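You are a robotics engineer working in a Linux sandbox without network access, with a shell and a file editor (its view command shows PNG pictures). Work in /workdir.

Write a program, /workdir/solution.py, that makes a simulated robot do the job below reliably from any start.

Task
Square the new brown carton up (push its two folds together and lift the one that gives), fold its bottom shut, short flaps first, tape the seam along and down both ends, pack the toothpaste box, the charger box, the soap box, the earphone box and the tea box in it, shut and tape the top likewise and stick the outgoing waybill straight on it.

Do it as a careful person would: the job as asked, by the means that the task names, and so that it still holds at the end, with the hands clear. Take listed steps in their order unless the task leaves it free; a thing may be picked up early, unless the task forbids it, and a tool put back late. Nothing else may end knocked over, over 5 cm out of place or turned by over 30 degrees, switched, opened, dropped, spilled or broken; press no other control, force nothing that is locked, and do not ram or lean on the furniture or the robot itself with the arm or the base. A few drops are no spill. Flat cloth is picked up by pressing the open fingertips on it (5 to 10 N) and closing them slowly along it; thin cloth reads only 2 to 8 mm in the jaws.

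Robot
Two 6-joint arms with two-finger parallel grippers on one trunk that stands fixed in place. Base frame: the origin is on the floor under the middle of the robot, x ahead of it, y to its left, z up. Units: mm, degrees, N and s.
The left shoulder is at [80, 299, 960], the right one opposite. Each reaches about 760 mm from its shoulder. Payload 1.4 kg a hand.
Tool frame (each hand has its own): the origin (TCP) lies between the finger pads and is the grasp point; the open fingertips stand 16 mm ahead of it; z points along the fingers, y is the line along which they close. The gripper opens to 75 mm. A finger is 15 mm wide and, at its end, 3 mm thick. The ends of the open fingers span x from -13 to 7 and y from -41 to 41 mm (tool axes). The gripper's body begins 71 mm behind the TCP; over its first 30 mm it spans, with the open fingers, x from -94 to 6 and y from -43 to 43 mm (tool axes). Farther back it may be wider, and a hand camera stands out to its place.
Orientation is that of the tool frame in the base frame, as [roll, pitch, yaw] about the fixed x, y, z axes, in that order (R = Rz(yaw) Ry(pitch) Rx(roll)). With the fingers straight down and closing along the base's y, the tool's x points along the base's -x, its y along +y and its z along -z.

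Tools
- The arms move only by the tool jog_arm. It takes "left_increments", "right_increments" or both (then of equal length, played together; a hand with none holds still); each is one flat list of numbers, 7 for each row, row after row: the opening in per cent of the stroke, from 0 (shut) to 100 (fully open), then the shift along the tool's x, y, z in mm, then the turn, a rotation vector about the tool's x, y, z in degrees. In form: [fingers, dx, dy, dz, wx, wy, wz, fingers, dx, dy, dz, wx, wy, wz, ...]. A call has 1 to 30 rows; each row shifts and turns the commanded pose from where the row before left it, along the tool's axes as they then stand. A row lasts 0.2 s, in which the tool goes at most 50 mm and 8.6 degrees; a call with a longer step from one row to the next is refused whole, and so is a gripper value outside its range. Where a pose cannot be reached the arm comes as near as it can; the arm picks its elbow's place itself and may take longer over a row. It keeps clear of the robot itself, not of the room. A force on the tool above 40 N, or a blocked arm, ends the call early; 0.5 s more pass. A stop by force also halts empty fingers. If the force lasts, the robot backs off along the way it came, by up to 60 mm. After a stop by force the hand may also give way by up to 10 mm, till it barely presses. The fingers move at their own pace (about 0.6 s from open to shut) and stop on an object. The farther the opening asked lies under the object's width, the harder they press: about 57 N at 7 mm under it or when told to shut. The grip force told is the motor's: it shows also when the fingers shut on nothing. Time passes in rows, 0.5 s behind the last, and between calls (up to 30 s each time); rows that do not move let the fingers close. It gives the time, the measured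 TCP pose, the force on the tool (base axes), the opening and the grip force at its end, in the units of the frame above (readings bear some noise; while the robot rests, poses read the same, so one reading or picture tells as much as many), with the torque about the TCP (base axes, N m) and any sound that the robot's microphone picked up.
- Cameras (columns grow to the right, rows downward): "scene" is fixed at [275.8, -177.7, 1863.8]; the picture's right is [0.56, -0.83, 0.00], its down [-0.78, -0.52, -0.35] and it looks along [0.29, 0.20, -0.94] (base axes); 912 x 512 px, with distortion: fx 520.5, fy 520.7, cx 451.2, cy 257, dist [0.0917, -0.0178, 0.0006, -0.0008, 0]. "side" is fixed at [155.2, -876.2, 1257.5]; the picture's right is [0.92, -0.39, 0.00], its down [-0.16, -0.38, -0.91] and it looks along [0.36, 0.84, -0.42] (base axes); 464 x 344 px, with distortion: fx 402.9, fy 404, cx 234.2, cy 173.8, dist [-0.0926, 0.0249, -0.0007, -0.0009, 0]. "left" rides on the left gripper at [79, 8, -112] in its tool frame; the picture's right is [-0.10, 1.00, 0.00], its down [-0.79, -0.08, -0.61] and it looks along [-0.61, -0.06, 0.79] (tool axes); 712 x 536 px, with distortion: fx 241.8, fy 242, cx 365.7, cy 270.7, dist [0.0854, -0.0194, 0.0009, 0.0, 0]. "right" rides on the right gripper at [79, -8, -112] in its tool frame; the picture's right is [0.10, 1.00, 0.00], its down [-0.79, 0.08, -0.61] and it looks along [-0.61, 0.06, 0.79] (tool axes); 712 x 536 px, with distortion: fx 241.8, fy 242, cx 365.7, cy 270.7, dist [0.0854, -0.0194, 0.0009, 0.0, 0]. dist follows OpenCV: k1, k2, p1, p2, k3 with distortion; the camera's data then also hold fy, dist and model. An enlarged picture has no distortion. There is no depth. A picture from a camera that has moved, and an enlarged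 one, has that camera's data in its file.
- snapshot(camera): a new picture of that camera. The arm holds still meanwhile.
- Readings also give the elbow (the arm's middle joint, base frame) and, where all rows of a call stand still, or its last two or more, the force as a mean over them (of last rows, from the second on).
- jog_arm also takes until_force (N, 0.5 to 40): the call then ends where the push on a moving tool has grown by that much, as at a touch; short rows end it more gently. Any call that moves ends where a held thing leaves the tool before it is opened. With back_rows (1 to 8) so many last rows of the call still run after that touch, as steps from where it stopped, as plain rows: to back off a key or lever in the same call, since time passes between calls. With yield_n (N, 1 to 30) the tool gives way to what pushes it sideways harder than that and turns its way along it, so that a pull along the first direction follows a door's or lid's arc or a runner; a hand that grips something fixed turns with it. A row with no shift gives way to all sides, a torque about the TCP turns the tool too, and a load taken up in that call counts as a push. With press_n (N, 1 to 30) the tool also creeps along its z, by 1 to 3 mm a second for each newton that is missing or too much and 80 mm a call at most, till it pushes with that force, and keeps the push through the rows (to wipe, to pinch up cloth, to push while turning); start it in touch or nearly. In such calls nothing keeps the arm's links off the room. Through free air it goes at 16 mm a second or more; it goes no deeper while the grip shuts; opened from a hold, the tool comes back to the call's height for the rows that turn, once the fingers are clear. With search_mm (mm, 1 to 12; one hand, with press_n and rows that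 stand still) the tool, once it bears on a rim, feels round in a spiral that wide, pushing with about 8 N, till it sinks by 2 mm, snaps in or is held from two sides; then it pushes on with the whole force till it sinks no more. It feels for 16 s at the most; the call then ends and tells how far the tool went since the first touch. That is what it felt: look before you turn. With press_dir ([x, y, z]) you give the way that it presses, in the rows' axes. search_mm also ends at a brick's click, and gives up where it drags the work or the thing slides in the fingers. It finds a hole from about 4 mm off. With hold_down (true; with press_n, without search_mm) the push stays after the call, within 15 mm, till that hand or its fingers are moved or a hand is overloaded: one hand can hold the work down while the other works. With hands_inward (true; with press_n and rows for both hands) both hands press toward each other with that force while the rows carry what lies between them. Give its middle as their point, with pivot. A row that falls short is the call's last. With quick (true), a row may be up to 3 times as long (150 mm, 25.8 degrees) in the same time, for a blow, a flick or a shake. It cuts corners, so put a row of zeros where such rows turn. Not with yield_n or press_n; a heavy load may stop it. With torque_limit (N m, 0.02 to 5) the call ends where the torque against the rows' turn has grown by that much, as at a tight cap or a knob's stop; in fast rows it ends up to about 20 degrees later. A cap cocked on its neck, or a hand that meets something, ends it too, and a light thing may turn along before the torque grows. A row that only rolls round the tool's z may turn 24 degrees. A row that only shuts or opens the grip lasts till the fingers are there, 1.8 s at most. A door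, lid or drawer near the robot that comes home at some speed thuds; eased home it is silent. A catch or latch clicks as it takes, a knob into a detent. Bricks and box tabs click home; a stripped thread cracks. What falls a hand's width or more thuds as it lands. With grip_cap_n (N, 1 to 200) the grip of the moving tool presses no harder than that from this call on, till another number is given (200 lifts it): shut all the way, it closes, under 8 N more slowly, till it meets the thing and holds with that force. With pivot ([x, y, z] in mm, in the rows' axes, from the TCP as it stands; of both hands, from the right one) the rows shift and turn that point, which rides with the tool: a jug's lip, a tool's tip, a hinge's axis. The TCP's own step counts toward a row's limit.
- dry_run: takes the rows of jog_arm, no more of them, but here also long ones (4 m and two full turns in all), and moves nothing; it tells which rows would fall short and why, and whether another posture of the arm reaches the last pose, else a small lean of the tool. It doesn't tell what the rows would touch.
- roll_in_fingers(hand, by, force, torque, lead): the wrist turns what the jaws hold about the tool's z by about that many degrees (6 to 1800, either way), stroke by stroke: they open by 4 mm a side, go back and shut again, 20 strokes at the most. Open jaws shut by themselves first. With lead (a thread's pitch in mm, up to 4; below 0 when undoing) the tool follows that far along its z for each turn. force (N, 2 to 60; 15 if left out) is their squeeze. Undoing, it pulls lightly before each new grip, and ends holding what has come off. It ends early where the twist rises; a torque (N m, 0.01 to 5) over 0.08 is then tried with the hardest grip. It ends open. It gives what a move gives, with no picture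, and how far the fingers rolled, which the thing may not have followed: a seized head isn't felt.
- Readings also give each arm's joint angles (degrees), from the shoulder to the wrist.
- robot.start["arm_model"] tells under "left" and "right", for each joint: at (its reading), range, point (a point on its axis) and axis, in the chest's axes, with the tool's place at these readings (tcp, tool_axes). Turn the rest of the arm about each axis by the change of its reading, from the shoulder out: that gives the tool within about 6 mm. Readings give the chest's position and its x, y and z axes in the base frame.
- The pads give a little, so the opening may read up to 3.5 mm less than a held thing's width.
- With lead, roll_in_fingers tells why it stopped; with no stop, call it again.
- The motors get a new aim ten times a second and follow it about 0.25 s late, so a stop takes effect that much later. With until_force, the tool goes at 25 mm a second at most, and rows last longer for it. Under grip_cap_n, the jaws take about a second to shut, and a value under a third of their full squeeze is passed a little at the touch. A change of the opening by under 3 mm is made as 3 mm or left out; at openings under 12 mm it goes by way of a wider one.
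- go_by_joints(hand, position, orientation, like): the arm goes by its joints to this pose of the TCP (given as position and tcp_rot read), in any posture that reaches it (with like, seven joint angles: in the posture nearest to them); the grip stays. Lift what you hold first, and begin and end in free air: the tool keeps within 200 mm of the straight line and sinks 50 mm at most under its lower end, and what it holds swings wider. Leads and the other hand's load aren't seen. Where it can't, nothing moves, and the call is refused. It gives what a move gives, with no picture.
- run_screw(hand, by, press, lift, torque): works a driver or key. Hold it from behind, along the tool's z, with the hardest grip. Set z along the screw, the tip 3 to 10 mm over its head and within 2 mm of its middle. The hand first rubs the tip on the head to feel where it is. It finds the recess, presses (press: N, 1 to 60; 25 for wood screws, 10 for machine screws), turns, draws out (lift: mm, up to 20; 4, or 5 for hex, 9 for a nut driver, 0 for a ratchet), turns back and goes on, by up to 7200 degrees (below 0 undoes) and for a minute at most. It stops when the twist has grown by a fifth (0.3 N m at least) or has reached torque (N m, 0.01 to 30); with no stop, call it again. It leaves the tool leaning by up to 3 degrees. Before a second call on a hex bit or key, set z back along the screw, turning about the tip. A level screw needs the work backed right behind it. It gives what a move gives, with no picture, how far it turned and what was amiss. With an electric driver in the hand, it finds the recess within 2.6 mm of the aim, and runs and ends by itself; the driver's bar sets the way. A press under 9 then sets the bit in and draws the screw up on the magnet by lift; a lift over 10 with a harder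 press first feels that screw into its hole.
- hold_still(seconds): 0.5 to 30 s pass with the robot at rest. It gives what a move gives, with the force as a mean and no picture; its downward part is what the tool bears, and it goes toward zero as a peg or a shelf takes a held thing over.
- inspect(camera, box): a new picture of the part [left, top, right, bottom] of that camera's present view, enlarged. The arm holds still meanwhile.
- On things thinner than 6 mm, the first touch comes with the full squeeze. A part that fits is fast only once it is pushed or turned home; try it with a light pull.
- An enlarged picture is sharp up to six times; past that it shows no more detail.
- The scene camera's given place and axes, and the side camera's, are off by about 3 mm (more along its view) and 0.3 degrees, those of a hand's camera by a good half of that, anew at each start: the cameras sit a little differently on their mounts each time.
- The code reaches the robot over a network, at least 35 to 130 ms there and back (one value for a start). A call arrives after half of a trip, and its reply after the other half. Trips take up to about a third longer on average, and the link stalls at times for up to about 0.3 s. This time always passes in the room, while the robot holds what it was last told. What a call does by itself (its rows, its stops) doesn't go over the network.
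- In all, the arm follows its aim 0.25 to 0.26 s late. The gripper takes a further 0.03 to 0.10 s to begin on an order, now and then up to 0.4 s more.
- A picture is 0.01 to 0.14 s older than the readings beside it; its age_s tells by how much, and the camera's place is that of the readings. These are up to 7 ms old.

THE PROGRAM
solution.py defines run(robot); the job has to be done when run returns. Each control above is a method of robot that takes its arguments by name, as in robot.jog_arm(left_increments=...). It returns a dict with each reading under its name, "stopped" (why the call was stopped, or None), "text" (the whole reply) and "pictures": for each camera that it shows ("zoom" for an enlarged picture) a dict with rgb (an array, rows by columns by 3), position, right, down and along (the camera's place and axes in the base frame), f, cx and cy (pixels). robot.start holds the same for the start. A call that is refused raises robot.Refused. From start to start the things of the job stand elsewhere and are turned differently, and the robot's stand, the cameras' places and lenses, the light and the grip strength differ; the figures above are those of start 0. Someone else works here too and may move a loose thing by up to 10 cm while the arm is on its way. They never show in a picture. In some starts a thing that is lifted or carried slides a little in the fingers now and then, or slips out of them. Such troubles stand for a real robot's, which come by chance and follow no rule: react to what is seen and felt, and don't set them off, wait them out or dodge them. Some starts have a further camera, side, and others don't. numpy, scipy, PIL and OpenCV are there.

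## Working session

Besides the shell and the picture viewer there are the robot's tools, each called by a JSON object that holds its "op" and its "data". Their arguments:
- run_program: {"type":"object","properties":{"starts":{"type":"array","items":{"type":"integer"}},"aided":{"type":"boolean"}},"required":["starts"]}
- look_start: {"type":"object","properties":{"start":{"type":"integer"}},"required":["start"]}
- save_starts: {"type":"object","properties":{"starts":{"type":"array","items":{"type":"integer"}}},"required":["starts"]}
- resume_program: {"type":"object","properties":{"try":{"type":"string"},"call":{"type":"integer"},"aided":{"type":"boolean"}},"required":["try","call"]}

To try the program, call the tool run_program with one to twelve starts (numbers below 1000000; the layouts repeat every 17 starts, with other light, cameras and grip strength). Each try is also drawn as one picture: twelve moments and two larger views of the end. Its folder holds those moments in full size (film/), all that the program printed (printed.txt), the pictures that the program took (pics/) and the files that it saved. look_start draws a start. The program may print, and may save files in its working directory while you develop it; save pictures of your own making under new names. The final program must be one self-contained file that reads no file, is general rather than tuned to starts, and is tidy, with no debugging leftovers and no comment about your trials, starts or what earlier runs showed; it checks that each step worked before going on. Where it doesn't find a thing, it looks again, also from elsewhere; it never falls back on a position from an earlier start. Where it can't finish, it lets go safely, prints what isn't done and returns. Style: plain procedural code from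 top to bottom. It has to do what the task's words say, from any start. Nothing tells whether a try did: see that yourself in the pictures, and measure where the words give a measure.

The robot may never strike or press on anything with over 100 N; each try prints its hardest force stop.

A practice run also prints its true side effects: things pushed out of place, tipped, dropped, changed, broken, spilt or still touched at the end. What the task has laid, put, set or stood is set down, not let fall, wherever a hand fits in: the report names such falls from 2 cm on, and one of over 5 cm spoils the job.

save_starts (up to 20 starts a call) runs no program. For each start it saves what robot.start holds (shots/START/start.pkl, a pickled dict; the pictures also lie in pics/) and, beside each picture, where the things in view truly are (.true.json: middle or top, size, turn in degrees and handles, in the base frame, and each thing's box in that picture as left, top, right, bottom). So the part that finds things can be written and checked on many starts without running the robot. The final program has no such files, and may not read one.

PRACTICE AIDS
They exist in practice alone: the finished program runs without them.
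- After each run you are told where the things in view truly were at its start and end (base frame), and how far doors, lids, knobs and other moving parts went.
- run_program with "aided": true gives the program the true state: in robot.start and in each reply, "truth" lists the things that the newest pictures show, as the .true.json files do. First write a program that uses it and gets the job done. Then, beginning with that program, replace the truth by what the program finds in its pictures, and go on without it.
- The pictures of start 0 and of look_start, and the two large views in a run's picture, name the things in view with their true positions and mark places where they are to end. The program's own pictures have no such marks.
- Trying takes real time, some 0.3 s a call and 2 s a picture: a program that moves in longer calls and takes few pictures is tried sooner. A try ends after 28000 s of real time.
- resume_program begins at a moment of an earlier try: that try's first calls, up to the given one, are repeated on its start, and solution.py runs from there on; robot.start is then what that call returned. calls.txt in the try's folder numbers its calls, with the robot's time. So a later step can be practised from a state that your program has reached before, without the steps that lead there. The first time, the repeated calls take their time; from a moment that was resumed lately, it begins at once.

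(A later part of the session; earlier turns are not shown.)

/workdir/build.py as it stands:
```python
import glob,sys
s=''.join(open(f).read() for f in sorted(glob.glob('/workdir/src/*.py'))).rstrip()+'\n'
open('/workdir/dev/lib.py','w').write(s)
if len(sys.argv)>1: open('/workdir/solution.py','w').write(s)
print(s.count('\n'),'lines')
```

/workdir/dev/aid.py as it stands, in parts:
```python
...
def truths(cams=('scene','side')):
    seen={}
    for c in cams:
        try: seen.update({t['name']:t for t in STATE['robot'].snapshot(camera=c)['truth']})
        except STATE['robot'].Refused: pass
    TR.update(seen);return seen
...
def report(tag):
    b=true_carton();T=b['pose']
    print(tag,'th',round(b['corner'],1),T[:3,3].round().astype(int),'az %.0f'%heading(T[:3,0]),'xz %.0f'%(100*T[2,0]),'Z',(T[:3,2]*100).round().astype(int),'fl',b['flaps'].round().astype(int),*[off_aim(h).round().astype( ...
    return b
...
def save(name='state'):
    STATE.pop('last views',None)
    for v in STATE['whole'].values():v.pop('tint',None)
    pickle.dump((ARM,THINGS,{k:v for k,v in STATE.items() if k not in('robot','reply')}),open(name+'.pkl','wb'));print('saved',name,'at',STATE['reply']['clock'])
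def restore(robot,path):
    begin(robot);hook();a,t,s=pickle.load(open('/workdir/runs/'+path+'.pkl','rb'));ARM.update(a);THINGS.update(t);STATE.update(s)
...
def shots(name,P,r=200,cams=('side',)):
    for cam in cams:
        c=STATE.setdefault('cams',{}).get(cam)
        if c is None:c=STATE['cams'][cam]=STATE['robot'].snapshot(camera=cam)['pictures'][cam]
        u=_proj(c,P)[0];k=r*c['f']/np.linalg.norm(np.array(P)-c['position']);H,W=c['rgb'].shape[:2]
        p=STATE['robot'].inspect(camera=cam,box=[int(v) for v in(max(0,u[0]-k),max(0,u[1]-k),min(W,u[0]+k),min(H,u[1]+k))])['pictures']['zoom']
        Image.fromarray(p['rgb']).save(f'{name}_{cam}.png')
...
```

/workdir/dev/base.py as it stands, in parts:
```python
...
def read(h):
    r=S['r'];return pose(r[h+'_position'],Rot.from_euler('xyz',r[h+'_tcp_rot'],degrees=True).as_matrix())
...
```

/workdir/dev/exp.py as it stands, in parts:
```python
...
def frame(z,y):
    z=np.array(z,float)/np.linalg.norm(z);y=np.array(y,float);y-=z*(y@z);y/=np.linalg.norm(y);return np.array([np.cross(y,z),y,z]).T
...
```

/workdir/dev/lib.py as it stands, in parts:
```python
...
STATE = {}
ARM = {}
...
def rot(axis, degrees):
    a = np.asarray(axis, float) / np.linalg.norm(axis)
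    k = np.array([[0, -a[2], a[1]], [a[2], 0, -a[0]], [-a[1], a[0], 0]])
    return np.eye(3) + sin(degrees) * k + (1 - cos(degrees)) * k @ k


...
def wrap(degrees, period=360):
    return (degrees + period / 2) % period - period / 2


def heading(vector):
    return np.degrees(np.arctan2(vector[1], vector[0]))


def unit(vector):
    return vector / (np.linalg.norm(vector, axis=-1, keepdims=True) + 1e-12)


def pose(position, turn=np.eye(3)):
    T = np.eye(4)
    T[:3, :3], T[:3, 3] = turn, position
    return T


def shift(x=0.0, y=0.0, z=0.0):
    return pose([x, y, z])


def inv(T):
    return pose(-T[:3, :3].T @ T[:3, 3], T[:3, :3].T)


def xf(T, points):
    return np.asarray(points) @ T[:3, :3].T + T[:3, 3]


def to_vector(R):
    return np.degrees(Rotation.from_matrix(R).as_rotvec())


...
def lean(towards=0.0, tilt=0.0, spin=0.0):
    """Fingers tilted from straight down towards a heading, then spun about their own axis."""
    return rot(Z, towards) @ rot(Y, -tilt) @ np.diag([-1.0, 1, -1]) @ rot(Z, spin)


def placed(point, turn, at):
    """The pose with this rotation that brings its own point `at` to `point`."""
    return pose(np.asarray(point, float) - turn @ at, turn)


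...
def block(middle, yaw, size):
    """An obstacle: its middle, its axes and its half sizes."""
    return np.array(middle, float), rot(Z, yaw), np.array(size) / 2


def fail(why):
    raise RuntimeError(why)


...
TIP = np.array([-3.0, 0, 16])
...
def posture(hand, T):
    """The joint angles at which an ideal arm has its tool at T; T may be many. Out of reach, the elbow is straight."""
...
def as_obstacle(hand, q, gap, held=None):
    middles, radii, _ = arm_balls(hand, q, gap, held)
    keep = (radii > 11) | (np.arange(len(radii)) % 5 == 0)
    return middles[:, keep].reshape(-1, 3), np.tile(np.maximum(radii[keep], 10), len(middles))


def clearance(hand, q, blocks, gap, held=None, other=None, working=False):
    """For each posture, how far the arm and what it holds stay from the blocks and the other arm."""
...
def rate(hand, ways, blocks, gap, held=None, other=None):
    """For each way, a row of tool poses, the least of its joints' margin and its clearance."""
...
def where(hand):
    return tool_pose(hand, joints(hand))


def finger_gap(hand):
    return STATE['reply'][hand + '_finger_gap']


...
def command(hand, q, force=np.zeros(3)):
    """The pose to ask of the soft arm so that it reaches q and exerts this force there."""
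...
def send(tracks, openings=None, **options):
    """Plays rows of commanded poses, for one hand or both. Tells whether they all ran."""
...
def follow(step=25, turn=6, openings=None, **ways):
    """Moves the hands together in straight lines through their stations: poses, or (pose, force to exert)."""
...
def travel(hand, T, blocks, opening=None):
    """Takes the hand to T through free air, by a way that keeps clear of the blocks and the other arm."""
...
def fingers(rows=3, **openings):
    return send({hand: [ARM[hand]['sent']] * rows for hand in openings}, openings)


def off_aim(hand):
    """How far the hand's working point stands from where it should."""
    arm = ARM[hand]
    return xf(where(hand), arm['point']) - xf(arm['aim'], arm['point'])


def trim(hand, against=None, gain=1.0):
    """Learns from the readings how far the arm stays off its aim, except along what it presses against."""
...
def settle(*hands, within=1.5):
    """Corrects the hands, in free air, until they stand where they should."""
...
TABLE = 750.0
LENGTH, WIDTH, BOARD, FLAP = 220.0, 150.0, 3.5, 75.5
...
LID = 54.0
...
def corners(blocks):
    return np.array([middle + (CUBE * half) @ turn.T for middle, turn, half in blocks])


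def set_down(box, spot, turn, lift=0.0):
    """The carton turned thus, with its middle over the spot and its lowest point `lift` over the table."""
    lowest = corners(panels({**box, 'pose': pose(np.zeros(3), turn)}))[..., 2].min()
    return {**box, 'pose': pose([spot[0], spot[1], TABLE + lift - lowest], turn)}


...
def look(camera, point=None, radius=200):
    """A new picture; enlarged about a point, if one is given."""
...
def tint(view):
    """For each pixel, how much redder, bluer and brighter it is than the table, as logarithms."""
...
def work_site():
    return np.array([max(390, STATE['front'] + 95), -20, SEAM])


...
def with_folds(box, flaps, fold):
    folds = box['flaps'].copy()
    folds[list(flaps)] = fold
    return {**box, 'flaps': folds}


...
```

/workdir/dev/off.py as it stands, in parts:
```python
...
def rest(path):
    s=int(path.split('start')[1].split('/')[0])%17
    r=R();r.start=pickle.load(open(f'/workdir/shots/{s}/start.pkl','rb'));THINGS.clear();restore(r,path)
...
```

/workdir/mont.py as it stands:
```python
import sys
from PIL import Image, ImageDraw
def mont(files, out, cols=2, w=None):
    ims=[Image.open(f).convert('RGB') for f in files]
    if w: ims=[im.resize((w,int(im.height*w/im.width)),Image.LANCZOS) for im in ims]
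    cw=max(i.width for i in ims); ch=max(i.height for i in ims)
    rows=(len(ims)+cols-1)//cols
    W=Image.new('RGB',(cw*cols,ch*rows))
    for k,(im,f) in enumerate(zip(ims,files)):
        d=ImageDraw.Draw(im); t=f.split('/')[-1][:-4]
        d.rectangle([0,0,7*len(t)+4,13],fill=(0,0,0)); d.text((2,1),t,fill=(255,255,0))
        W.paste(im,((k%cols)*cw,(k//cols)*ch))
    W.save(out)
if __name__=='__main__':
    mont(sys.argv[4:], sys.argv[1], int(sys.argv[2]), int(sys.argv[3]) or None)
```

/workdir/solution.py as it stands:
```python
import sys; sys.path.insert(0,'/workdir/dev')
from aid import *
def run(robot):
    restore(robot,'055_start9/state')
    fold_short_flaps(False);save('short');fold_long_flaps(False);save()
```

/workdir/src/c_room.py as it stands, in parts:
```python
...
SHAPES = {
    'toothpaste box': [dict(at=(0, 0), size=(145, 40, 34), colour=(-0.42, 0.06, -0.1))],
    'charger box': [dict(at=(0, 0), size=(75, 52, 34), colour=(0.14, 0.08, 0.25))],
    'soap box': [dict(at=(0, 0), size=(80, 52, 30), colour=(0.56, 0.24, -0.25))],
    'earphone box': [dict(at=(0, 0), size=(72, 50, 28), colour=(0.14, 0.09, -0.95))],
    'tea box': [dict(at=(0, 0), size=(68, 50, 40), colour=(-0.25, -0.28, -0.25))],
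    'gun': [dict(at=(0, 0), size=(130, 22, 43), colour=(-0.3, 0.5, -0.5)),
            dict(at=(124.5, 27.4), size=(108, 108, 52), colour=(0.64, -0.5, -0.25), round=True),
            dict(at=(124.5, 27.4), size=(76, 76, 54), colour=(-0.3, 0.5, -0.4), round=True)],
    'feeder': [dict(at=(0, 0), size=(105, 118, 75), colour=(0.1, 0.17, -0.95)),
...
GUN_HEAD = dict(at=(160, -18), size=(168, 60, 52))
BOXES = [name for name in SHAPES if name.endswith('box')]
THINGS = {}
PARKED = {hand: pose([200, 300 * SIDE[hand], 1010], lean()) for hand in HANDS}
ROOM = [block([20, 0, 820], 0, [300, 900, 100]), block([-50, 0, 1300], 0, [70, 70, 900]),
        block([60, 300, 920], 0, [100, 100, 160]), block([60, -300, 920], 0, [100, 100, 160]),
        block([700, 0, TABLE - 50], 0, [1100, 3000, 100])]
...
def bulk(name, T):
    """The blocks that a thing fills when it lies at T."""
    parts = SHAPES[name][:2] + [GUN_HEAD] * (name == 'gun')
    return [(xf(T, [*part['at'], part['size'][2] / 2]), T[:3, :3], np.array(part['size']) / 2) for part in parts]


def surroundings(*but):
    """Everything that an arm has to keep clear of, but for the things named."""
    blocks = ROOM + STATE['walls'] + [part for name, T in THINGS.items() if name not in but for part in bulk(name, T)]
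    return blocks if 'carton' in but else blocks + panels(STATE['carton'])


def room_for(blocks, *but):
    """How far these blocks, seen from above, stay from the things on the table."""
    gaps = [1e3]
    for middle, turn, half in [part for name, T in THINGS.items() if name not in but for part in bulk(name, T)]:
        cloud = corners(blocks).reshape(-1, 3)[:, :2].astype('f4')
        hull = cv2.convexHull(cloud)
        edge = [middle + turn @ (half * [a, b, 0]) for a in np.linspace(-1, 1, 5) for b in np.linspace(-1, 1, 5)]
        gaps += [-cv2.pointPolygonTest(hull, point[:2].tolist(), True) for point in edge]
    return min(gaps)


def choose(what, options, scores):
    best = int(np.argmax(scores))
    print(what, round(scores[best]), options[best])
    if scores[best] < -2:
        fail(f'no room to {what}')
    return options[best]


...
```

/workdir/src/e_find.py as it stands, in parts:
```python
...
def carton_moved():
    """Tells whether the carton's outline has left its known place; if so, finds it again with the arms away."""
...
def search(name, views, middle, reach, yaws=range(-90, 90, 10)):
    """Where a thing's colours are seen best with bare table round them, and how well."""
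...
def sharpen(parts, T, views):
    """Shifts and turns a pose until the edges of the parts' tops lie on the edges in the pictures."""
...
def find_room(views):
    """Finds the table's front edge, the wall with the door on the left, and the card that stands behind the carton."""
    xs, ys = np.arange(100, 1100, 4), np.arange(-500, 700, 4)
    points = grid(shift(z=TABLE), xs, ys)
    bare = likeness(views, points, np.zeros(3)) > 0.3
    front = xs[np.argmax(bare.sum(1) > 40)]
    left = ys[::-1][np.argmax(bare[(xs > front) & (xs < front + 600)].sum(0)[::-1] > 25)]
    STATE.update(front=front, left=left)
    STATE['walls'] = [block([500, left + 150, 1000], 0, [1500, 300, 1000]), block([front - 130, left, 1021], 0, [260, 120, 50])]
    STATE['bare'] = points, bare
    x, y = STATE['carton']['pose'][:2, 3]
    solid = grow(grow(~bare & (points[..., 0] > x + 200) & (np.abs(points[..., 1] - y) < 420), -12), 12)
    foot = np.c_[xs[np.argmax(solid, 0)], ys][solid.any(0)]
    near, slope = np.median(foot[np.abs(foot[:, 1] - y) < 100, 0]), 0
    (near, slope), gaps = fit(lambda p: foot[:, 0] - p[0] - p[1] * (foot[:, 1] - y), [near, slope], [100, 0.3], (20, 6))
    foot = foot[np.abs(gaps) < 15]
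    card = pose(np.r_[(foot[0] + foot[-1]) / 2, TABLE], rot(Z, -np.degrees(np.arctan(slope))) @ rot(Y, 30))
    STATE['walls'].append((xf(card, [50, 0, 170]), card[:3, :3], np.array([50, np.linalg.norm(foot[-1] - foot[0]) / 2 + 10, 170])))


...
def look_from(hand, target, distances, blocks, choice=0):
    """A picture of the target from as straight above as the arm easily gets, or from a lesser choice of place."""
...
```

View /workdir/view/m.png

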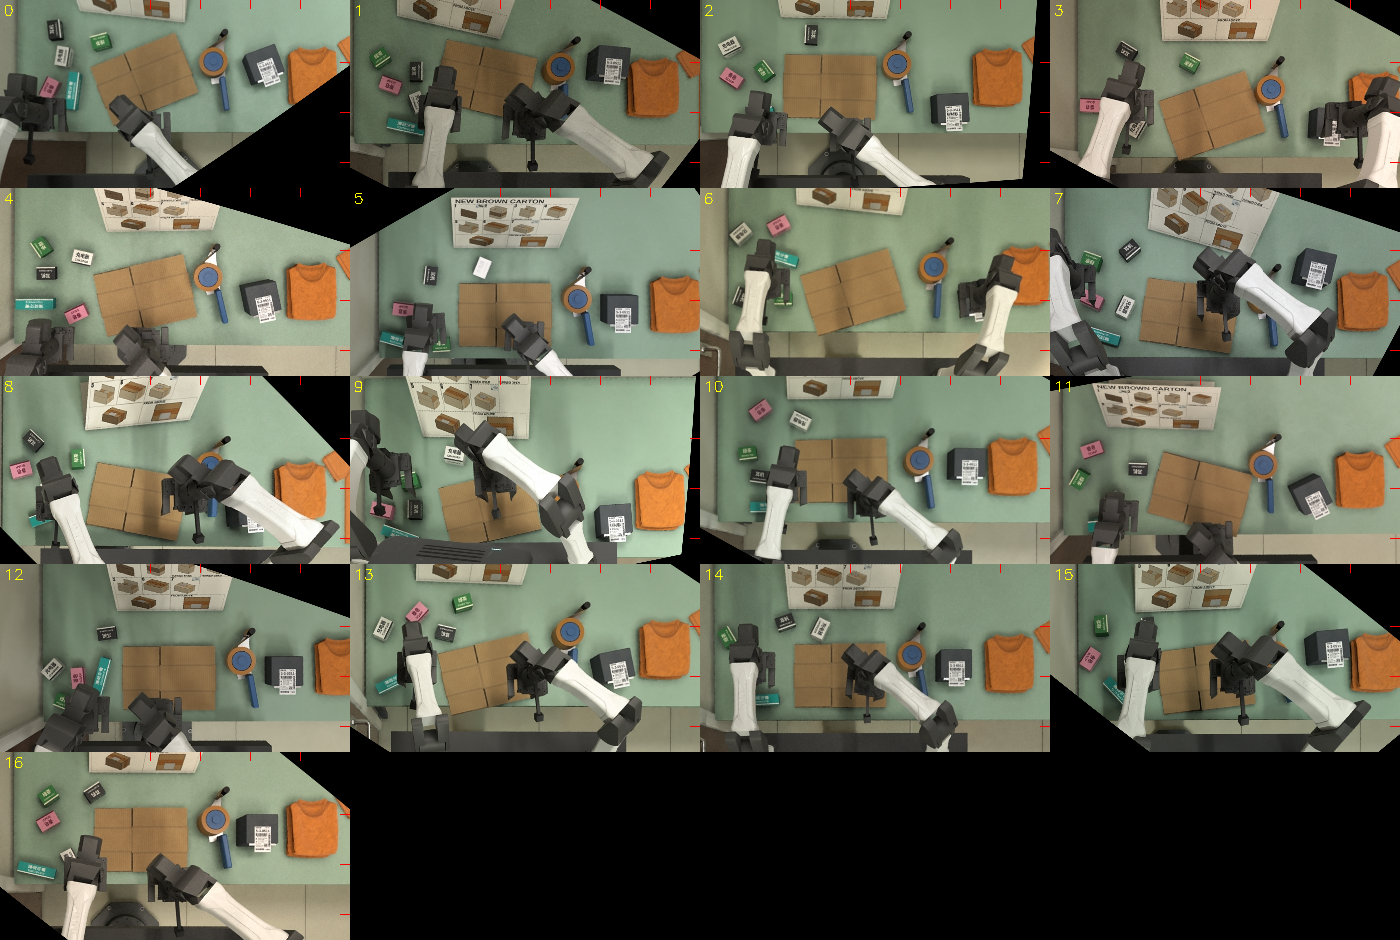

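```bash
cd /workdir && cat > src/i_pick.py <<'EOF'


# ---------------------------------------------------------------- picking and placing

def find_near(name, views, reach):
    """Looks for a thing round its known place. Tells how far it has moved, or None if it is not seen."""
    old = THINGS[name]
    yaw = heading(old[:3, 0])
    score, T = search(name, views, old[:2, 3], (reach, reach), yaw + np.arange(-40, 41, 8) if name in ('gun', 'feeder') else yaw + np.arange(-90, 90, 9))
    print('  near', name, round(score, 2), (T[:2, 3] - old[:2, 3]).round(), round(wrap(heading(T[:3, 0]) - yaw)))
    if score < 0.4:
        return None
    THINGS[name] = sharpen(SHAPES[name], T, views)
    return np.linalg.norm(THINGS[name][:2, 3] - old[:2, 3]) + abs(wrap(heading(THINGS[name][:3, 0]) - yaw))


def find_thing(name, hand):
    """Finds a thing exactly with a hand's camera, looking again from elsewhere while it is not seen."""
    views = []
    for choice in range(4):
        middle = corners(bulk(name, THINGS[name])).mean((0, 1))
        views += look_from(hand, middle, (260, 300, 340), surroundings(), choice)
        if find_near(name, views + [look('scene')] * (choice > 0), 130 + 40 * choice) is not None:
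            return
    fail(f'the {name} is not to be seen')


def held_balls(name, grip):
    """Balls, in the tool's frame, that fill a thing held thus."""
    balls = []
    for middle, _, half in bulk(name, np.eye(4)):
        radius = min(half[1], half[2]) + 2
        counts = np.ceil(half[:2] / radius).astype(int)
        xs, ys = (np.linspace(-1, 1, count) * max(side - radius, 0) for count, side in zip(counts, half))
        balls += [(*xf(inv(grip), middle + [x, y, 0]), radius) for x in xs for y in ys]
    return np.array(balls)


def pick(hand, name, best_grip, opening=100):
    """Takes a thing by the grip that suits where it lies, and lifts it. Gives that grip, in the thing's frame."""
    width = SHAPES[name][0]['size'][1]
    for _ in range(4):
        find_thing(name, hand)
        grip = best_grip()
        travel(hand, shift(z=85) @ THINGS[name] @ grip, surroundings(), opening)
        known = THINGS[name]
        if (find_near(name, [look(hand), look('scene')], 130) or 0) > 25:
            continue
        THINGS[name] = known
        follow(15, **{hand: shift(z=45) @ known @ grip})
        settle(hand)
        follow(10, **{hand: known @ grip})
        settle(hand)
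        fingers(5, **{hand: 0})
        print('  gap', finger_gap(hand), off_aim(hand).round(1))
        if abs(finger_gap(hand) + 1.5 - width) < 5:
            weight, centre = WEIGHTS[name]
            ARM[hand].update(held=held_balls(name, grip), weight=[(weight * Z, xf(inv(grip), centre))])
            del THINGS[name]
            follow(12, **{hand: shift(z=70) @ known @ grip})
            return grip
        fingers(4, **{hand: opening})
        follow(15, **{hand: shift(z=85) @ known @ grip})
    fail(f'the {name} cannot be gripped')


def let_go(hand, opening):
    ARM[hand].update(held=None, weight=[], point=TIP, trim=np.zeros(6))
    send({hand: [command(hand, ARM[hand]['q'])] * 2})
    fingers(4, **{hand: opening})


def put(hand, name, T, grip):
    """Sets the held thing down on the table at T."""
    travel(hand, shift(z=45) @ T @ grip, surroundings())
    settle(hand)
    follow(8, **{hand: T @ grip})
    let_go(hand, 90)
    THINGS[name] = T
    follow(15, **{hand: shift(z=85) @ T @ grip})
EOF
cat > src/j_tape.py <<'EOF'


# ---------------------------------------------------------------- taping

ROLLER = np.array([230.0, -34, 28])
TAPE_WAY = [(-150, -50, 0), (-125, 0, 0), (-100, 12, 3), (0, 12, 25), (60, 12, 38), (110, 12, 50), (126, -10, 54), (126, -55, 54), (126, -55, 36)]


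def gun_grip(slant, reverse):
    return pose([42, 0, 25], rot(Y, -slant) @ lean(spin=180 * reverse))


def gun_at(s, z, tilt):
    """The gun with its roller at s along the seam and z over the lid, its handle tilted forward from upright."""
    return STATE['carton']['pose'] @ placed([s, 5, z + LID], rot(Y, tilt) @ np.array([-Z, -X, Y]).T, ROLLER)


def gun_stand():
    """A free place where the gun can be put with one grip and taken with the reverse one, which taping needs."""
    site = work_site()
    box = [block([*site[:2], TABLE], site[2], [LENGTH + 50, WIDTH + 50, 10])]
    places = [pose([x, y, TABLE], rot(Z, yaw)) for x in range(220, 561, 20) for y in range(-480, -139, 20)
              for yaw in (*range(-110, -39, 10), *range(40, 111, 10))]
    grips = [gun_grip(40, False), gun_grip(0, True), gun_grip(20, True)]
    scores = np.minimum(20, rate('right', [[up @ T @ grip for grip in grips for up in (np.eye(4), shift(z=85))] for T in places], surroundings('gun'), 60))
    for k in np.flatnonzero(scores > -2):
        blocks = bulk('gun', places[k])
        x, y, _ = corners(blocks).reshape(-1, 3).T
        others = box + bulk('feeder', THINGS['feeder'])
        scores[k] = min(scores[k], apart(blocks, others), x.min() - STATE['front'] + 20, y.min() - THINGS['feeder'][1, 3] + 80)
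        scores[k] += 0.1 * min(apart(blocks, box), 60)
    return choose('turn the gun', places, scores)


def move_gun(goal):
    grip = pick('right', 'gun', lambda: gun_grip(40, False), 90)
    put('right', 'gun', goal, grip)


def take_gun():
    """Takes the gun in the reverse grip, after turning it on the table if it lies so that this cannot be done."""
    def score(slant):
        grip = gun_grip(slant, True)
        return min(rate('right', [[THINGS['gun'] @ grip]], surroundings('gun'), 60)[0] + 15,
                   rate('right', [[gun_at(*at) @ grip for at in TAPE_WAY]], ROOM + STATE['walls'], 22)[0])

    slants = (0, 5, 10, 15, 20, 25)
    if max(map(score, slants)) < 0:
        move_gun(gun_stand())
    stand = THINGS['gun']
    grip = pick('right', 'gun', lambda: gun_grip(choose('hold the gun', slants, list(map(score, slants))), True), 90)
    ARM['right']['point'] = xf(inv(grip), ROLLER)
    return grip, stand


def hold_seam():
    """Presses both long flaps shut with the left hand's open fingers."""
    C = STATE['carton']['pose']

    def above(tilt, height):
        return C @ placed([45, 0, LID + 5 + height], lean(180, tilt), TIP)

    tilts = (30, 35, 40, 45)
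    tilt = choose('hold the seam', tilts, rate('left', [[above(t, 0), above(t, 60)] for t in tilts], surroundings('carton'), 55) + np.array(tilts) / 2)
    travel('left', above(tilt, 60), surroundings(), 70)
    settle('left')
    if carton_moved():
        return hold_seam()
    follow(8, left=[(above(tilt, 30), -8 * Z), (above(tilt, 0), -18 * Z)])
    STATE['carton'] = with_folds(STATE['carton'], (2, 3), 90)
    report('held')


def make_way(grip):
    """Takes the left arm to where the right one stays clear of it for the rest of the seam."""
    other = as_obstacle('right', posture('right', np.array([gun_at(*at) @ grip for at in TAPE_WAY[3:]])), 22, ARM['right']['held'])
    places = [pose([x, y, z], lean(heading([x - 60, y - 300]), tilt)) for x in range(200, 521, 40) for y in range(260, 441, 30)
              for z in (950, 1020, 1090, 1160) for tilt in (0, 30, 60)]
    travel('left', choose('make way', places, rate('left', [[T] for T in places], surroundings(), 0, None, other)), surroundings(), 0)


def lay_tape(grip):
    """Rolls the tape up the right end, along the seam and down the left end, and cuts it."""
    C = STATE['carton']['pose']

    def roll(s, z, tilt, inward=0, down=0, gain=0.7):
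        force = C[:3, :3] @ [inward, 0, -down]
        follow(8, 3, right=(gun_at(s, z, tilt) @ grip, force))
        trim('right', unit(force) if force.any() else None, gain)
        s, side, z = xf(inv(C) @ where('right'), ARM['right']['point'])
        print('  roll', np.round([s, side, z - LID]), tilt, ARM['right']['trim'].round(1), *STATE['heard']); STATE['heard'].clear()
        return s, z - LID

    travel('right', gun_at(-165, -50, 0) @ grip, surroundings())
    settle('right')
    roll(-140, -50, 0)
    roll(-125, -50, 0, 2)
    wall = roll(-123, -50, 0, 5)[0]
    for z, push in ((-32, 5), (-14, 4), (0, 2.5), (8, 2), (14, 2), (20, 2), (26, 2)):
        s, height = roll(wall, z, 0, push, gain=0.5)
        if s > wall + 7:
            break
    s = max(s, wall + 20)
    roll(s, height, 2, gain=0)
    roll(s + 3, 15, 3, down=4, gain=0.5)
    top = roll(s + 6, 15, 4, down=8, gain=0.5)[1]
    for s in np.arange(s + 26, -29, 22):
        top = roll(s, top, (s + 115) / 5, down=8)[1]
    report('first part')
    follow(10, left=[ARM['left']['aim'], shift(z=70) @ ARM['left']['aim']])
    make_way(grip)
    for s in np.linspace(s, 95, 6)[1:]:
        top = roll(s, top, (s + 115) / 4.3, down=8)[1]
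    report('second part')
    return roll, top
EOF
python3 - <<'EOF'
s=open('src/c_room.py').read()
old=s[s.index("def room_for("):s.index("def choose(")]
new='''def apart(blocks, others):
    """How far upright blocks stay from other ones, seen from above; below zero where they overlap."""
    gaps = [1e3]
    for middle, turn, half in blocks:
        for other_middle, other_turn, other_half in others:
            ways = np.r_[turn.T[:2], other_turn.T[:2]]
            gaps.append((np.abs(ways @ (middle - other_middle)) - np.abs(ways @ turn) @ half - np.abs(ways @ other_turn) @ other_half).max())
    return min(gaps)


def room_for(blocks):
    return apart(blocks, [part for name, T in THINGS.items() for part in bulk(name, T)])


'''
s=s.replace(old,new)
s=s.replace("BOXES = [name for name in SHAPES if name.endswith('box')]\n","BOXES = [name for name in SHAPES if name.endswith('box')]\nWEIGHTS = {'gun': (3.3, (115, 10, 23)), **{name: (0.7, (0, 0, 17)) for name in BOXES}}\n")
s=s.replace("print(what, round(scores[best]), options[best])","print(what, round(scores[best]), options[best] if np.ndim(options[best]) < 2 else (options[best][:3, 3].round(), round(heading(options[best][:3, 0]))))")
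open('src/c_room.py','w').write(s)
s=open('src/e_find.py').read()
s=s.replace("    STATE['bare'] = points, bare\n","")
open('src/e_find.py','w').write(s)
EOF
python3 build.py; cat > t12.py <<'EOF'
import sys; sys.path.insert(0,'/workdir/dev')
from off import *
rest('059_start9/state')
L={0:(545,-448,-69,325),1:(537,-392,-95,320),2:(380,-389,-87,325),3:(311,-490,-94,225),4:(386,-434,-78,270),5:(340,-455,-90,200),6:(353,-494,-83,270),7:(471,-422,-103,200),8:(274,-367,-85,170),9:(217,-445,-86,170),10:(457,-440,-91,265),11:(359,-446,-64,265),12:(390,-505,-90,255),13:(379,-427,-78,280),14:(390,-405,-90,225),15:(456,-478,-85,225),16:(490,-405,-90,325)}
for s,(x,y,a,f) in L.items():
    THINGS.clear();THINGS['feeder']=pose([x,y,750],rot(Z,a+90))@shift(36);STATE['front']=f;STATE['walls']=STATE['walls'][:2]
    w=work_site();STATE['carton']=set_down(STATE['carton'],w[:2],rot(Z,w[2]));t=time.time();print(s,end=' ')
    try:gun_stand()
    except RuntimeError as e:print(e)
print(time.time()-t)
EOF
python3 t12.py
```

```text
1540 lines
0 turn the gun 25 (array([ 420., -420.,  750.]), 70)
1 turn the gun 17 (array([ 380., -400.,  750.]), 60)
2 turn the gun 15 (array([ 540., -380.,  750.]), 80)
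3 turn the gun 26 (array([ 460., -280.,  750.]), -80)
4 turn the gun 23 (array([ 520., -240.,  750.]), -80)
5 turn the gun 26 (array([ 500., -260.,  750.]), -80)
6 turn the gun 26 (array([ 480., -280.,  750.]), -80)
7 turn the gun 26 (array([ 260., -240.,  750.]), -70)
8 turn the gun 20 (array([ 520., -360.,  750.]), 80)
9 turn the gun 26 (array([ 400., -440.,  750.]), 60)
10 turn the gun 24 (array([ 320., -420.,  750.]), 60)
11 turn the gun 23 (array([ 520., -240.,  750.]), -80)
12 turn the gun 26 (array([ 520., -280.,  750.]), -80)
13 turn the gun 20 (array([ 540., -360.,  750.]), 80)
14 turn the gun 15 (array([ 540., -220.,  750.]), -80)
15 turn the gun 26 (array([ 260., -240.,  750.]), -70)
16 turn the gun 16 (array([ 360., -400.,  750.]), 60)
0.7921755313873291
```

```bash
cd /workdir && cat >> dev/aid.py <<'EOF'
def check_gun(grip):
    g=truths(('scene','side','right')).get('blue tape gun');G=where('right')@inv(grip)
    if g:print('   gun true-model (gun axes)',G[:3,:3].T@(g['centre']-xf(G,[93.9,16.4,29])),g.get('tilt'))
def snap(name,cam):
    Image.fromarray(STATE['robot'].snapshot(camera=cam)['pictures'][cam]['rgb']).save(name+'.png')
EOF
cat > solution.py <<'EOF'
import sys; sys.path.insert(0,'/workdir/dev')
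from aid import *
def run(robot):
    restore(robot,'059_start9/state')
    grip,stand=take_gun();STATE['gun']=grip,stand;check_gun(grip);snap('hand','right');save('gun')
    hold_seam();roll,top=lay_tape(grip);check_gun(grip);shots('a',STATE['carton']['pose'][:3,3]+50*Z,200,('scene','side'));snap('hand2','right');save()
EOF
```

```text
(no output)
```

{"op": "resume_program", "data": {"try": "059_start9", "call": 249, "aided": true}}

```text
start 9: the program crashed; ended at 380 s after 13 calls; force stops 0; side effects: none; picture: runs/060_start9/film.png
truly, at the start (base frame, mm): new brown carton middle [302.0, 110.0, 752.0], turned -77.0 degrees; toothpaste box middle [207.0, 385.0, 767.0], turned 70.0 degrees; new brown carton inside top [259.0, 100.0, 828.0], turned -77.0 degrees; charger box middle [523.0, 171.0, 767.0], turned -101.0 degrees; soap box middle [308.0, 459.0, 765.0], turned -104.0 degrees; earphone box middle [311.0, 332.0, 764.0], turned 179.0 degrees; tea box middle [420.0, 348.0, 770.0], turned 105.0 degrees; outgoing waybill middle [217.0, -445.0, 825.0], turned -86.0 degrees; new brown carton back bottom flap middle [249.0, -56.0, 761.0], turned to 0.0 degrees (shut 90.0, open 0.0); new brown carton back wall middle [335.0, -36.0, 761.0], turned to 178.0 degrees (shut 90.0, open 0.0); new brown carton right bottom flap middle [260.0, -89.0, 754.0], turned to -0.0 degrees (shut 90.0, open 0.0); new brown carton right wall middle [343.0, -71.0, 754.0], turned to 2.0 degrees (shut 90.0, open 0.0); new brown carton back top flap middle [422.0, -17.0, 761.0], turned to 0.0 degrees (shut 90.0, open 0.0); new brown carton front bottom flap middle [216.0, 90.0, 752.0], turned to 0.0 degrees (shut 90.0, open 0.0); new brown carton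 right top flap middle [426.0, -52.0, 754.0], turned to -0.0 degrees (shut 90.0, open 0.0); new brown carton left bottom flap middle [212.0, 126.0, 758.0], turned to 0.0 degrees (shut 90.0, open 0.0)
truly, at the end (base frame, mm): new brown carton middle [329.0, -43.0, 876.0], turned -66.0 degrees; toothpaste box middle [207.0, 385.0, 767.0], turned 70.0 degrees; charger box middle [523.0, 171.0, 767.0], turned -101.0 degrees; soap box middle [308.0, 459.0, 765.0], turned -104.0 degrees; earphone box middle [311.0, 332.0, 764.0], turned 179.0 degrees; tea box middle [420.0, 348.0, 770.0], turned 105.0 degrees; outgoing waybill middle [217.0, -445.0, 825.0], turned -86.0 degrees; blue tape gun middle [340.0, -265.0, 779.0], turned 1.0 degrees; label feeder middle [253.0, -442.0, 787.0], turned -86.0 degrees; new brown carton right top flap middle [446.0, -116.0, 792.0], turned to 0.1 degrees (shut 90.0, open 0.0); new brown carton right wall middle [446.0, -116.0, 876.0], turned to 87.4 degrees (shut 90.0, open 0.0); new brown carton front top flap middle [328.0, -43.0, 788.0], turned to -0.9 degrees (shut 90.0, open 0.0); new brown carton right bottom flap middle [432.0, -81.0, 922.0], turned to 92.1 degrees (shut 90.0, open 0.0); new brown carton front bottom flap middle [357.0, -30.0, 950.0], turned to 53.4 degrees (shut 90.0, open 0.0); new brown carton left wall middle [355.0, 88.0, 876.0], turned to 87.4 degrees (shut 90.0, open 0.0); new brown carton left bottom flap middle [369.0, 53.0, 918.0], turned to 98.1 degrees (shut 90.0, open 0.0)
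truly, parts that move: new brown carton back bottom flap turns from 90 (shut) to 0 (open) degrees: 0 at the start, -1.5 to 89.5 on the way, 52.5 at the end; new brown carton back wall turns from 90 (shut) to 0 (open) degrees: 178 at the start, 92.4 to 178 on the way, 92.6 at the end; new brown carton right bottom flap turns from 90 (shut) to 0 (open) degrees: -0 at the start, -0 to 151.7 on the way, 92.1 at the end; new brown carton right wall turns from 90 (shut) to 0 (open) degrees: 2 at the start, 2 to 87.6 on the way, 87.4 at the end; new brown carton back top flap turns from 90 (shut) to 0 (open) degrees: 0 at the start, -0.4 to 0.2 on the way, -0 at the end; new brown carton front bottom flap turns from 90 (shut) to 0 (open) degrees: 0 at the start, -1.5 to 90.6 on the way, 53.4 at the end; new brown carton right top flap turns from 90 (shut) to 0 (open) degrees: -0 at the start, -0 to 0.1 on the way, 0.1 at the end; new brown carton left bottom flap turns from 90 (shut) to 0 (open) degrees: 0 at the start, 0 to 161.3 on the way, 98.1 at the end
turn the gun 26 (array([ 380., -440.,  750.]), 60)
  near gun 0.39 [2. 2.] 0
  near gun 0.44 [2. 2.] 0
  near gun 0.34 [6. 6.] 0
cut short: ["right hand out of reach, approached as far as the arm can: row 3 (row 3: the arm would meet the robot's body; short by 11.0 mm and 1.0 degrees)"]
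Traceback (most recent call last):
  File "solution.py", line 5, in run
    grip,stand=take_gun();STATE['gun']=grip,stand;check_gun(grip);snap('hand','right');save('gun')
               ~~~~~~~~^^
  File "/workdir/dev/lib.py", line 1474, in take_gun
    move_gun(gun_stand())
    ~~~~~~~~^^^^^^^^^^^^^
  File "/workdir/dev/lib.py", line 1461, in move_gun
    grip = pick('right', 'gun', lambda: gun_grip(40, False), 90)
  File "/workdir/dev/lib.py", line 1397, in pick
    follow(10, **{hand: known @ grip})
    ~~~~~~^^^^^^^^^^^^^^^^^^^^^^^^^^^^
  File "/workdir/dev/lib.py", line 385, in follow
    fail(f'the {hand} arm cannot reach {T[:3, 3].round()}')
    ~~~~^^^^^^^^^^^^^^^^^^^^^^^^^^^^^^^^^^^^^^^^^^^^^^^^^^^
  File "/workdir/dev/lib.py", line 104, in fail
    raise RuntimeError(why)
RuntimeError: the right arm cannot reach [ 277. -294.  775.]
```

```bash
cd /workdir && ls runs/060_start9/pics; python3 mont.py view/m.png 3 500 runs/060_start9/pics/*right.png
```

```text
289_right.json
289_right.png
290_scene.json
290_scene.png
293_right.json
293_right.png
294_scene.json
294_scene.png
297_right.json
297_right.png
298_scene.json
298_scene.png
```

View /workdir/view/m.png

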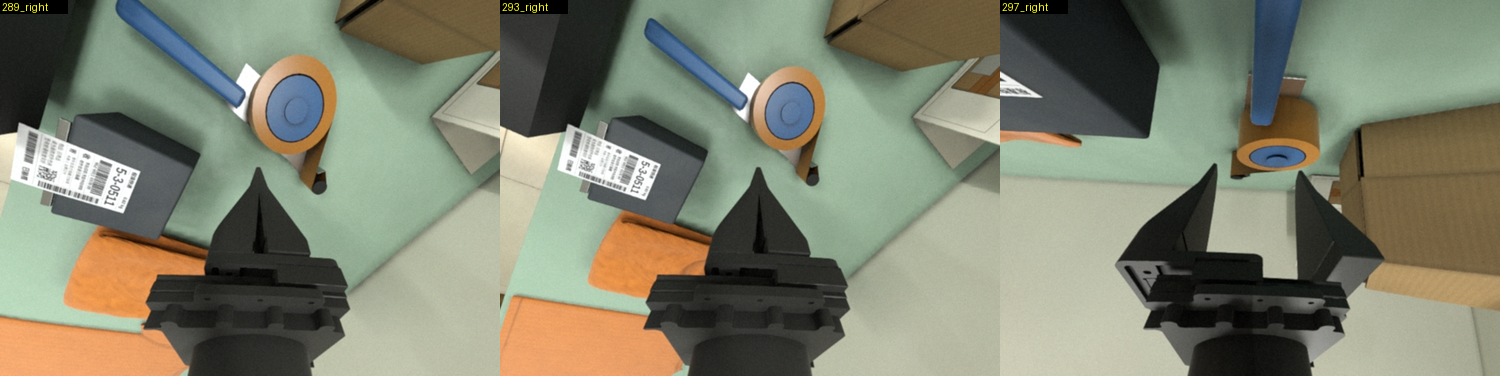

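```bash
cd /workdir && cat > t13.py <<'EOF'
import sys; sys.path.insert(0,'/workdir/dev')
from off import *
rest('059_start9/state')
np.set_printoptions(precision=2)
v=dict(camera='right',rgb=np.array(Image.open('runs/060_start9/pics/289_right.png').convert('RGB')))
t=tint(v);k=712/500
for n,(x,y) in dict(handle=(180,48),handle2=(215,80),roll=(262,100),roll2=(325,80),roll3=(290,147),hub=(295,90),hub2=(296,112),table=(200,110),table2=(380,140),feeder=(150,150),label=(100,172)).items():print(n,t[:,int(y*k),int(x*k)])
EOF
python3 t13.py
cat > solution.py <<'EOF'
import sys; sys.path.insert(0,'/workdir/dev')
from aid import *
import re
def run(robot):
    restore(robot,'059_start9/state')
    A=ARM['right']['sent']
    def ok(T):
        rows=[];B=A
        for C in(shift(x=90)@T,T):
            s=inv(B)@C;rows+=[0,*s[:3,3],*to_vector(s[:3,:3])];B=C
        t=robot.dry_run(right_increments=[float(v) for v in rows])['text']
        m=re.search(r"row 2: the arm would meet the robot's body; short by ([\d.]+)",t)
        if m is None:print('   ',t[:200].replace('\n',' '))
        return float(m[1]) if m else None
    for y in(-290,-120):
      for pitch,z in((0,770),(10,770),(20,770),(30,770),(20,790),(30,810),(30,830),(0,800),(0,830)):
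        T=pose([200 if pitch else 130,y,z],lean(0,pitch));d=ok(T)
        if d is not None:
            T=shift(x=d)@T;print(y,pitch,z,'tcp x',T[0,3].round(),'cam',xf(T,[79,0,-118]).round(),'clear',clearance('right',posture('right',T),[block([0,0,788],0,[292,900,100])],0).round())
EOF
```

```text
handle [-0.16  0.43 -0.31]
handle2 [-0.09  0.38 -0.22]
roll [0.31 0.01 0.14]
roll2 [ 0.51 -0.55 -0.23]
roll3 [ 0.51 -0.53 -0.32]
hub [-0.07  0.39 -0.26]
hub2 [-0.1   0.4  -0.31]
table [ 0.01  0.02 -0.07]
table2 [0.01 0.01 0.13]
feeder [ 0.09  0.15 -0.64]
label [0.14 0.15 0.04]
```

{"op": "resume_program", "data": {"try": "059_start9", "call": 249, "aided": false}}

```text
start 9: the program ran to its end; ended at 367 s after 18 calls; force stops 0; side effects: none; picture: runs/061_start9/film.png
truly, at the start (base frame, mm): new brown carton middle [302.0, 110.0, 752.0], turned -77.0 degrees; toothpaste box middle [207.0, 385.0, 767.0], turned 70.0 degrees; new brown carton inside top [259.0, 100.0, 828.0], turned -77.0 degrees; charger box middle [523.0, 171.0, 767.0], turned -101.0 degrees; soap box middle [308.0, 459.0, 765.0], turned -104.0 degrees; earphone box middle [311.0, 332.0, 764.0], turned 179.0 degrees; tea box middle [420.0, 348.0, 770.0], turned 105.0 degrees; outgoing waybill middle [217.0, -445.0, 825.0], turned -86.0 degrees; new brown carton back bottom flap middle [249.0, -56.0, 761.0], turned to 0.0 degrees (shut 90.0, open 0.0); new brown carton back wall middle [335.0, -36.0, 761.0], turned to 178.0 degrees (shut 90.0, open 0.0); new brown carton right bottom flap middle [260.0, -89.0, 754.0], turned to -0.0 degrees (shut 90.0, open 0.0); new brown carton right wall middle [343.0, -71.0, 754.0], turned to 2.0 degrees (shut 90.0, open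 0.0); new brown carton back top flap middle [422.0, -17.0, 761.0], turned to 0.0 degrees (shut 90.0, open 0.0); new brown carton front bottom flap middle [216.0, 90.0, 752.0], turned to 0.0 degrees (shut 90.0, open 0.0); new brown carton right top flap middle [426.0, -52.0, 754.0], turned to -0.0 degrees (shut 90.0, open 0.0); new brown carton left bottom flap middle [212.0, 126.0, 758.0], turned to 0.0 degrees (shut 90.0, open 0.0)
truly, at the end (base frame, mm): new brown carton middle [329.0, -43.0, 876.0], turned -66.0 degrees; toothpaste box middle [207.0, 385.0, 767.0], turned 70.0 degrees; new brown carton inside top [399.0, -11.0, 921.0], turned -66.0 degrees; charger box middle [523.0, 171.0, 767.0], turned -101.0 degrees; soap box middle [308.0, 459.0, 765.0], turned -104.0 degrees; earphone box middle [311.0, 332.0, 764.0], turned 179.0 degrees; tea box middle [420.0, 348.0, 770.0], turned 105.0 degrees; outgoing waybill middle [217.0, -445.0, 825.0], turned -86.0 degrees; label feeder middle [253.0, -442.0, 787.0], turned -86.0 degrees; blue tape gun middle [340.0, -265.0, 779.0], turned 1.0 degrees; new brown carton left wall middle [355.0, 88.0, 876.0], turned to 87.4 degrees (shut 90.0, open 0.0); new brown carton front bottom flap middle [357.0, -30.0, 950.0], turned to 53.4 degrees (shut 90.0, open 0.0); new brown carton left bottom flap middle [369.0, 53.0, 918.0], turned to 98.1 degrees (shut 90.0, open 0.0); new brown carton right bottom flap middle [432.0, -81.0, 922.0], turned to 92.1 degrees (shut 90.0, open 0.0); new brown carton right wall middle [446.0, -116.0, 876.0], turned to 87.4 degrees (shut 90.0, open 0.0); door lever middle [-11.0, 572.0, 1021.0], turned to -0.0 degrees (shut 0.0, open 40.0)
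truly, parts that move: new brown carton back bottom flap turns from 90 (shut) to 0 (open) degrees: 0 at the start, 0 to 0 on the way, 0 at the end; new brown carton back wall turns from 90 (shut) to 0 (open) degrees: 178 at the start, 178 to 178 on the way, 178 at the end; new brown carton right bottom flap turns from 90 (shut) to 0 (open) degrees: -0 at the start, -0 to 92.1 on the way, 92.1 at the end; new brown carton right wall turns from 90 (shut) to 0 (open) degrees: 2 at the start, 2 to 87.4 on the way, 87.4 at the end; new brown carton back top flap turns from 90 (shut) to 0 (open) degrees: 0 at the start, 0 to 0 on the way, 0 at the end; new brown carton front bottom flap turns from 90 (shut) to 0 (open) degrees: 0 at the start, 0 to 53.4 on the way, 53.4 at the end; new brown carton right top flap turns from 90 (shut) to 0 (open) degrees: -0 at the start, -0 to -0 on the way, -0 at the end; new brown carton left bottom flap turns from 90 (shut) to 0 (open) degrees: 0 at the start, 0 to 98.1 on the way, 98.1 at the end
    right hand would fall short: row 1, 2 (row 1: the arm would meet the robot's body; short by 142.0 mm and 3.0 degrees; no clear posture reaches the last pose from here)
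-290 10 770 tcp x 272.0 cam [ 174. -290.  872.] clear [22.]
    right hand would fall short: row 1, 2 (row 1: the arm would meet the robot's body; short by 121.0 mm and 7.0 degrees; no clear posture reaches the last pose from here; it does with the tool turned by 
    right hand would fall short: row 1, 2 (row 1: the arm would meet the robot's body; short by 153.0 mm and 15.0 degrees; no clear posture reaches the last pose from here)
-290 20 790 tcp x 286.0 cam [ 171. -290.  874.] clear [22.]
    right hand would fall short: row 1, 2 (row 1: the arm would meet the robot's body; short by 110.0 mm and 14.0 degrees; no clear posture reaches the last pose from here; it does with the tool turned by
    right hand would fall short: row 1, 2 (row 1: the arm would meet the robot's body; short by 88.0 mm and 12.0 degrees; no clear posture reaches the last pose from here)
    right hand would fall short: row 1, 2 (row 1: the arm would meet the robot's body; short by 109.0 mm and 2.0 degrees; no clear posture reaches the last pose from here)
    right hand would fall short: row 1, 2 (row 1: the arm would meet the robot's body; short by 77.0 mm and 2.0 degrees; no clear posture reaches the last pose from here)
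-120 0 770 tcp x 174.0 cam [  95. -120.  888.] clear [21.]
-120 10 770 tcp x 271.0 cam [ 173. -120.  872.] clear [22.]
    right hand would fall short: row 1, 2 (row 1: the arm would meet the robot's body; short by 20.0 mm and 1.0 degrees; no clear posture reaches the last pose from here; it does with the tool turned by [
    right hand would fall short: row 1, 2 (row 1: the arm would meet the robot's body; short by 44.0 mm and 4.0 degrees; no clear posture reaches the last pose from here; it does with the tool turned by [
-120 20 790 tcp x 284.0 cam [ 169. -120.  874.] clear [21.]
-120 30 810 tcp x 290.0 cam [ 163. -120.  873.] clear [16.]
    every row is in reach
-120 0 800 tcp x 174.0 cam [  95. -120.  918.] clear [21.]
-120 0 830 tcp x 174.0 cam [  95. -120.  948.] clear [21.]
```

```bash
cd /workdir
python3 - <<'EOF'
s=open('src/c_room.py').read()
s=s.replace("ROOM = [block([20, 0, 820], 0, [300, 900, 100]), block([-50","ROOM = [block([21, 0, 798], 0, [300, 900, 100]), block([6, 0, 813], 0, [300, 900, 100]), block([-50")
s=s.replace("colour=(-0.3, 0.5, -0.5)","colour=(-0.22, 0.46, -0.4)").replace("colour=(-0.3, 0.5, -0.4)","colour=(-0.2, 0.45, -0.35)").replace("(0.64, -0.5, -0.25)","(0.58, -0.5, -0.25)")
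open('src/c_room.py','w').write(s)
s=open('src/i_pick.py').read()
s=s.replace("score < 0.4","score < 0.3")
open('src/i_pick.py','w').write(s)
s=open('src/j_tape.py').read()
s=s.replace("""def gun_grip(slant, reverse):
    return pose([42, 0, 25], rot(Y, -slant) @ lean(spin=180 * reverse))
""","""def gun_grip(slant, reverse):
    \"\"\"On the handle, as near to the roll as the fingers' sloping backs allow.\"\"\"
    along = 42 if reverse else min(42, 23 + slant)
    return pose([along, 0, 25 if reverse else 30], rot(Y, -slant) @ lean(spin=180 * reverse))


def carrying_grip(*places):
    slants = range(40, 0, -5)
    scores = rate('right', [[up @ T @ gun_grip(slant, False) for T in places for up in (np.eye(4), shift(z=85))] for slant in slants],
                  surroundings('gun'), 60)
    return gun_grip(choose('take the gun', slants, np.minimum(scores, 12)), False)
""")
s=s.replace("grips = [gun_grip(40, False), gun_grip(0, True)","grips = [carrying_grip(THINGS['gun']), gun_grip(0, True)")
s=s.replace("lambda: gun_grip(40, False), 90)","lambda: carrying_grip(THINGS['gun'], goal), 90)")
open('src/j_tape.py','w').write(s)
EOF
python3 build.py; cat > solution.py <<'EOF'
import sys; sys.path.insert(0,'/workdir/dev')
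from aid import *
def run(robot):
    restore(robot,'059_start9/state')
    grip,stand=take_gun();STATE['gun']=grip,stand;check_gun(grip);snap('hand','right');save('gun')
    hold_seam();roll,top=lay_tape(grip);check_gun(grip);shots('a',STATE['carton']['pose'][:3,3]+50*Z,200,('scene','side'));snap('hand2','right');save()
EOF
```

```text
1549 lines
```

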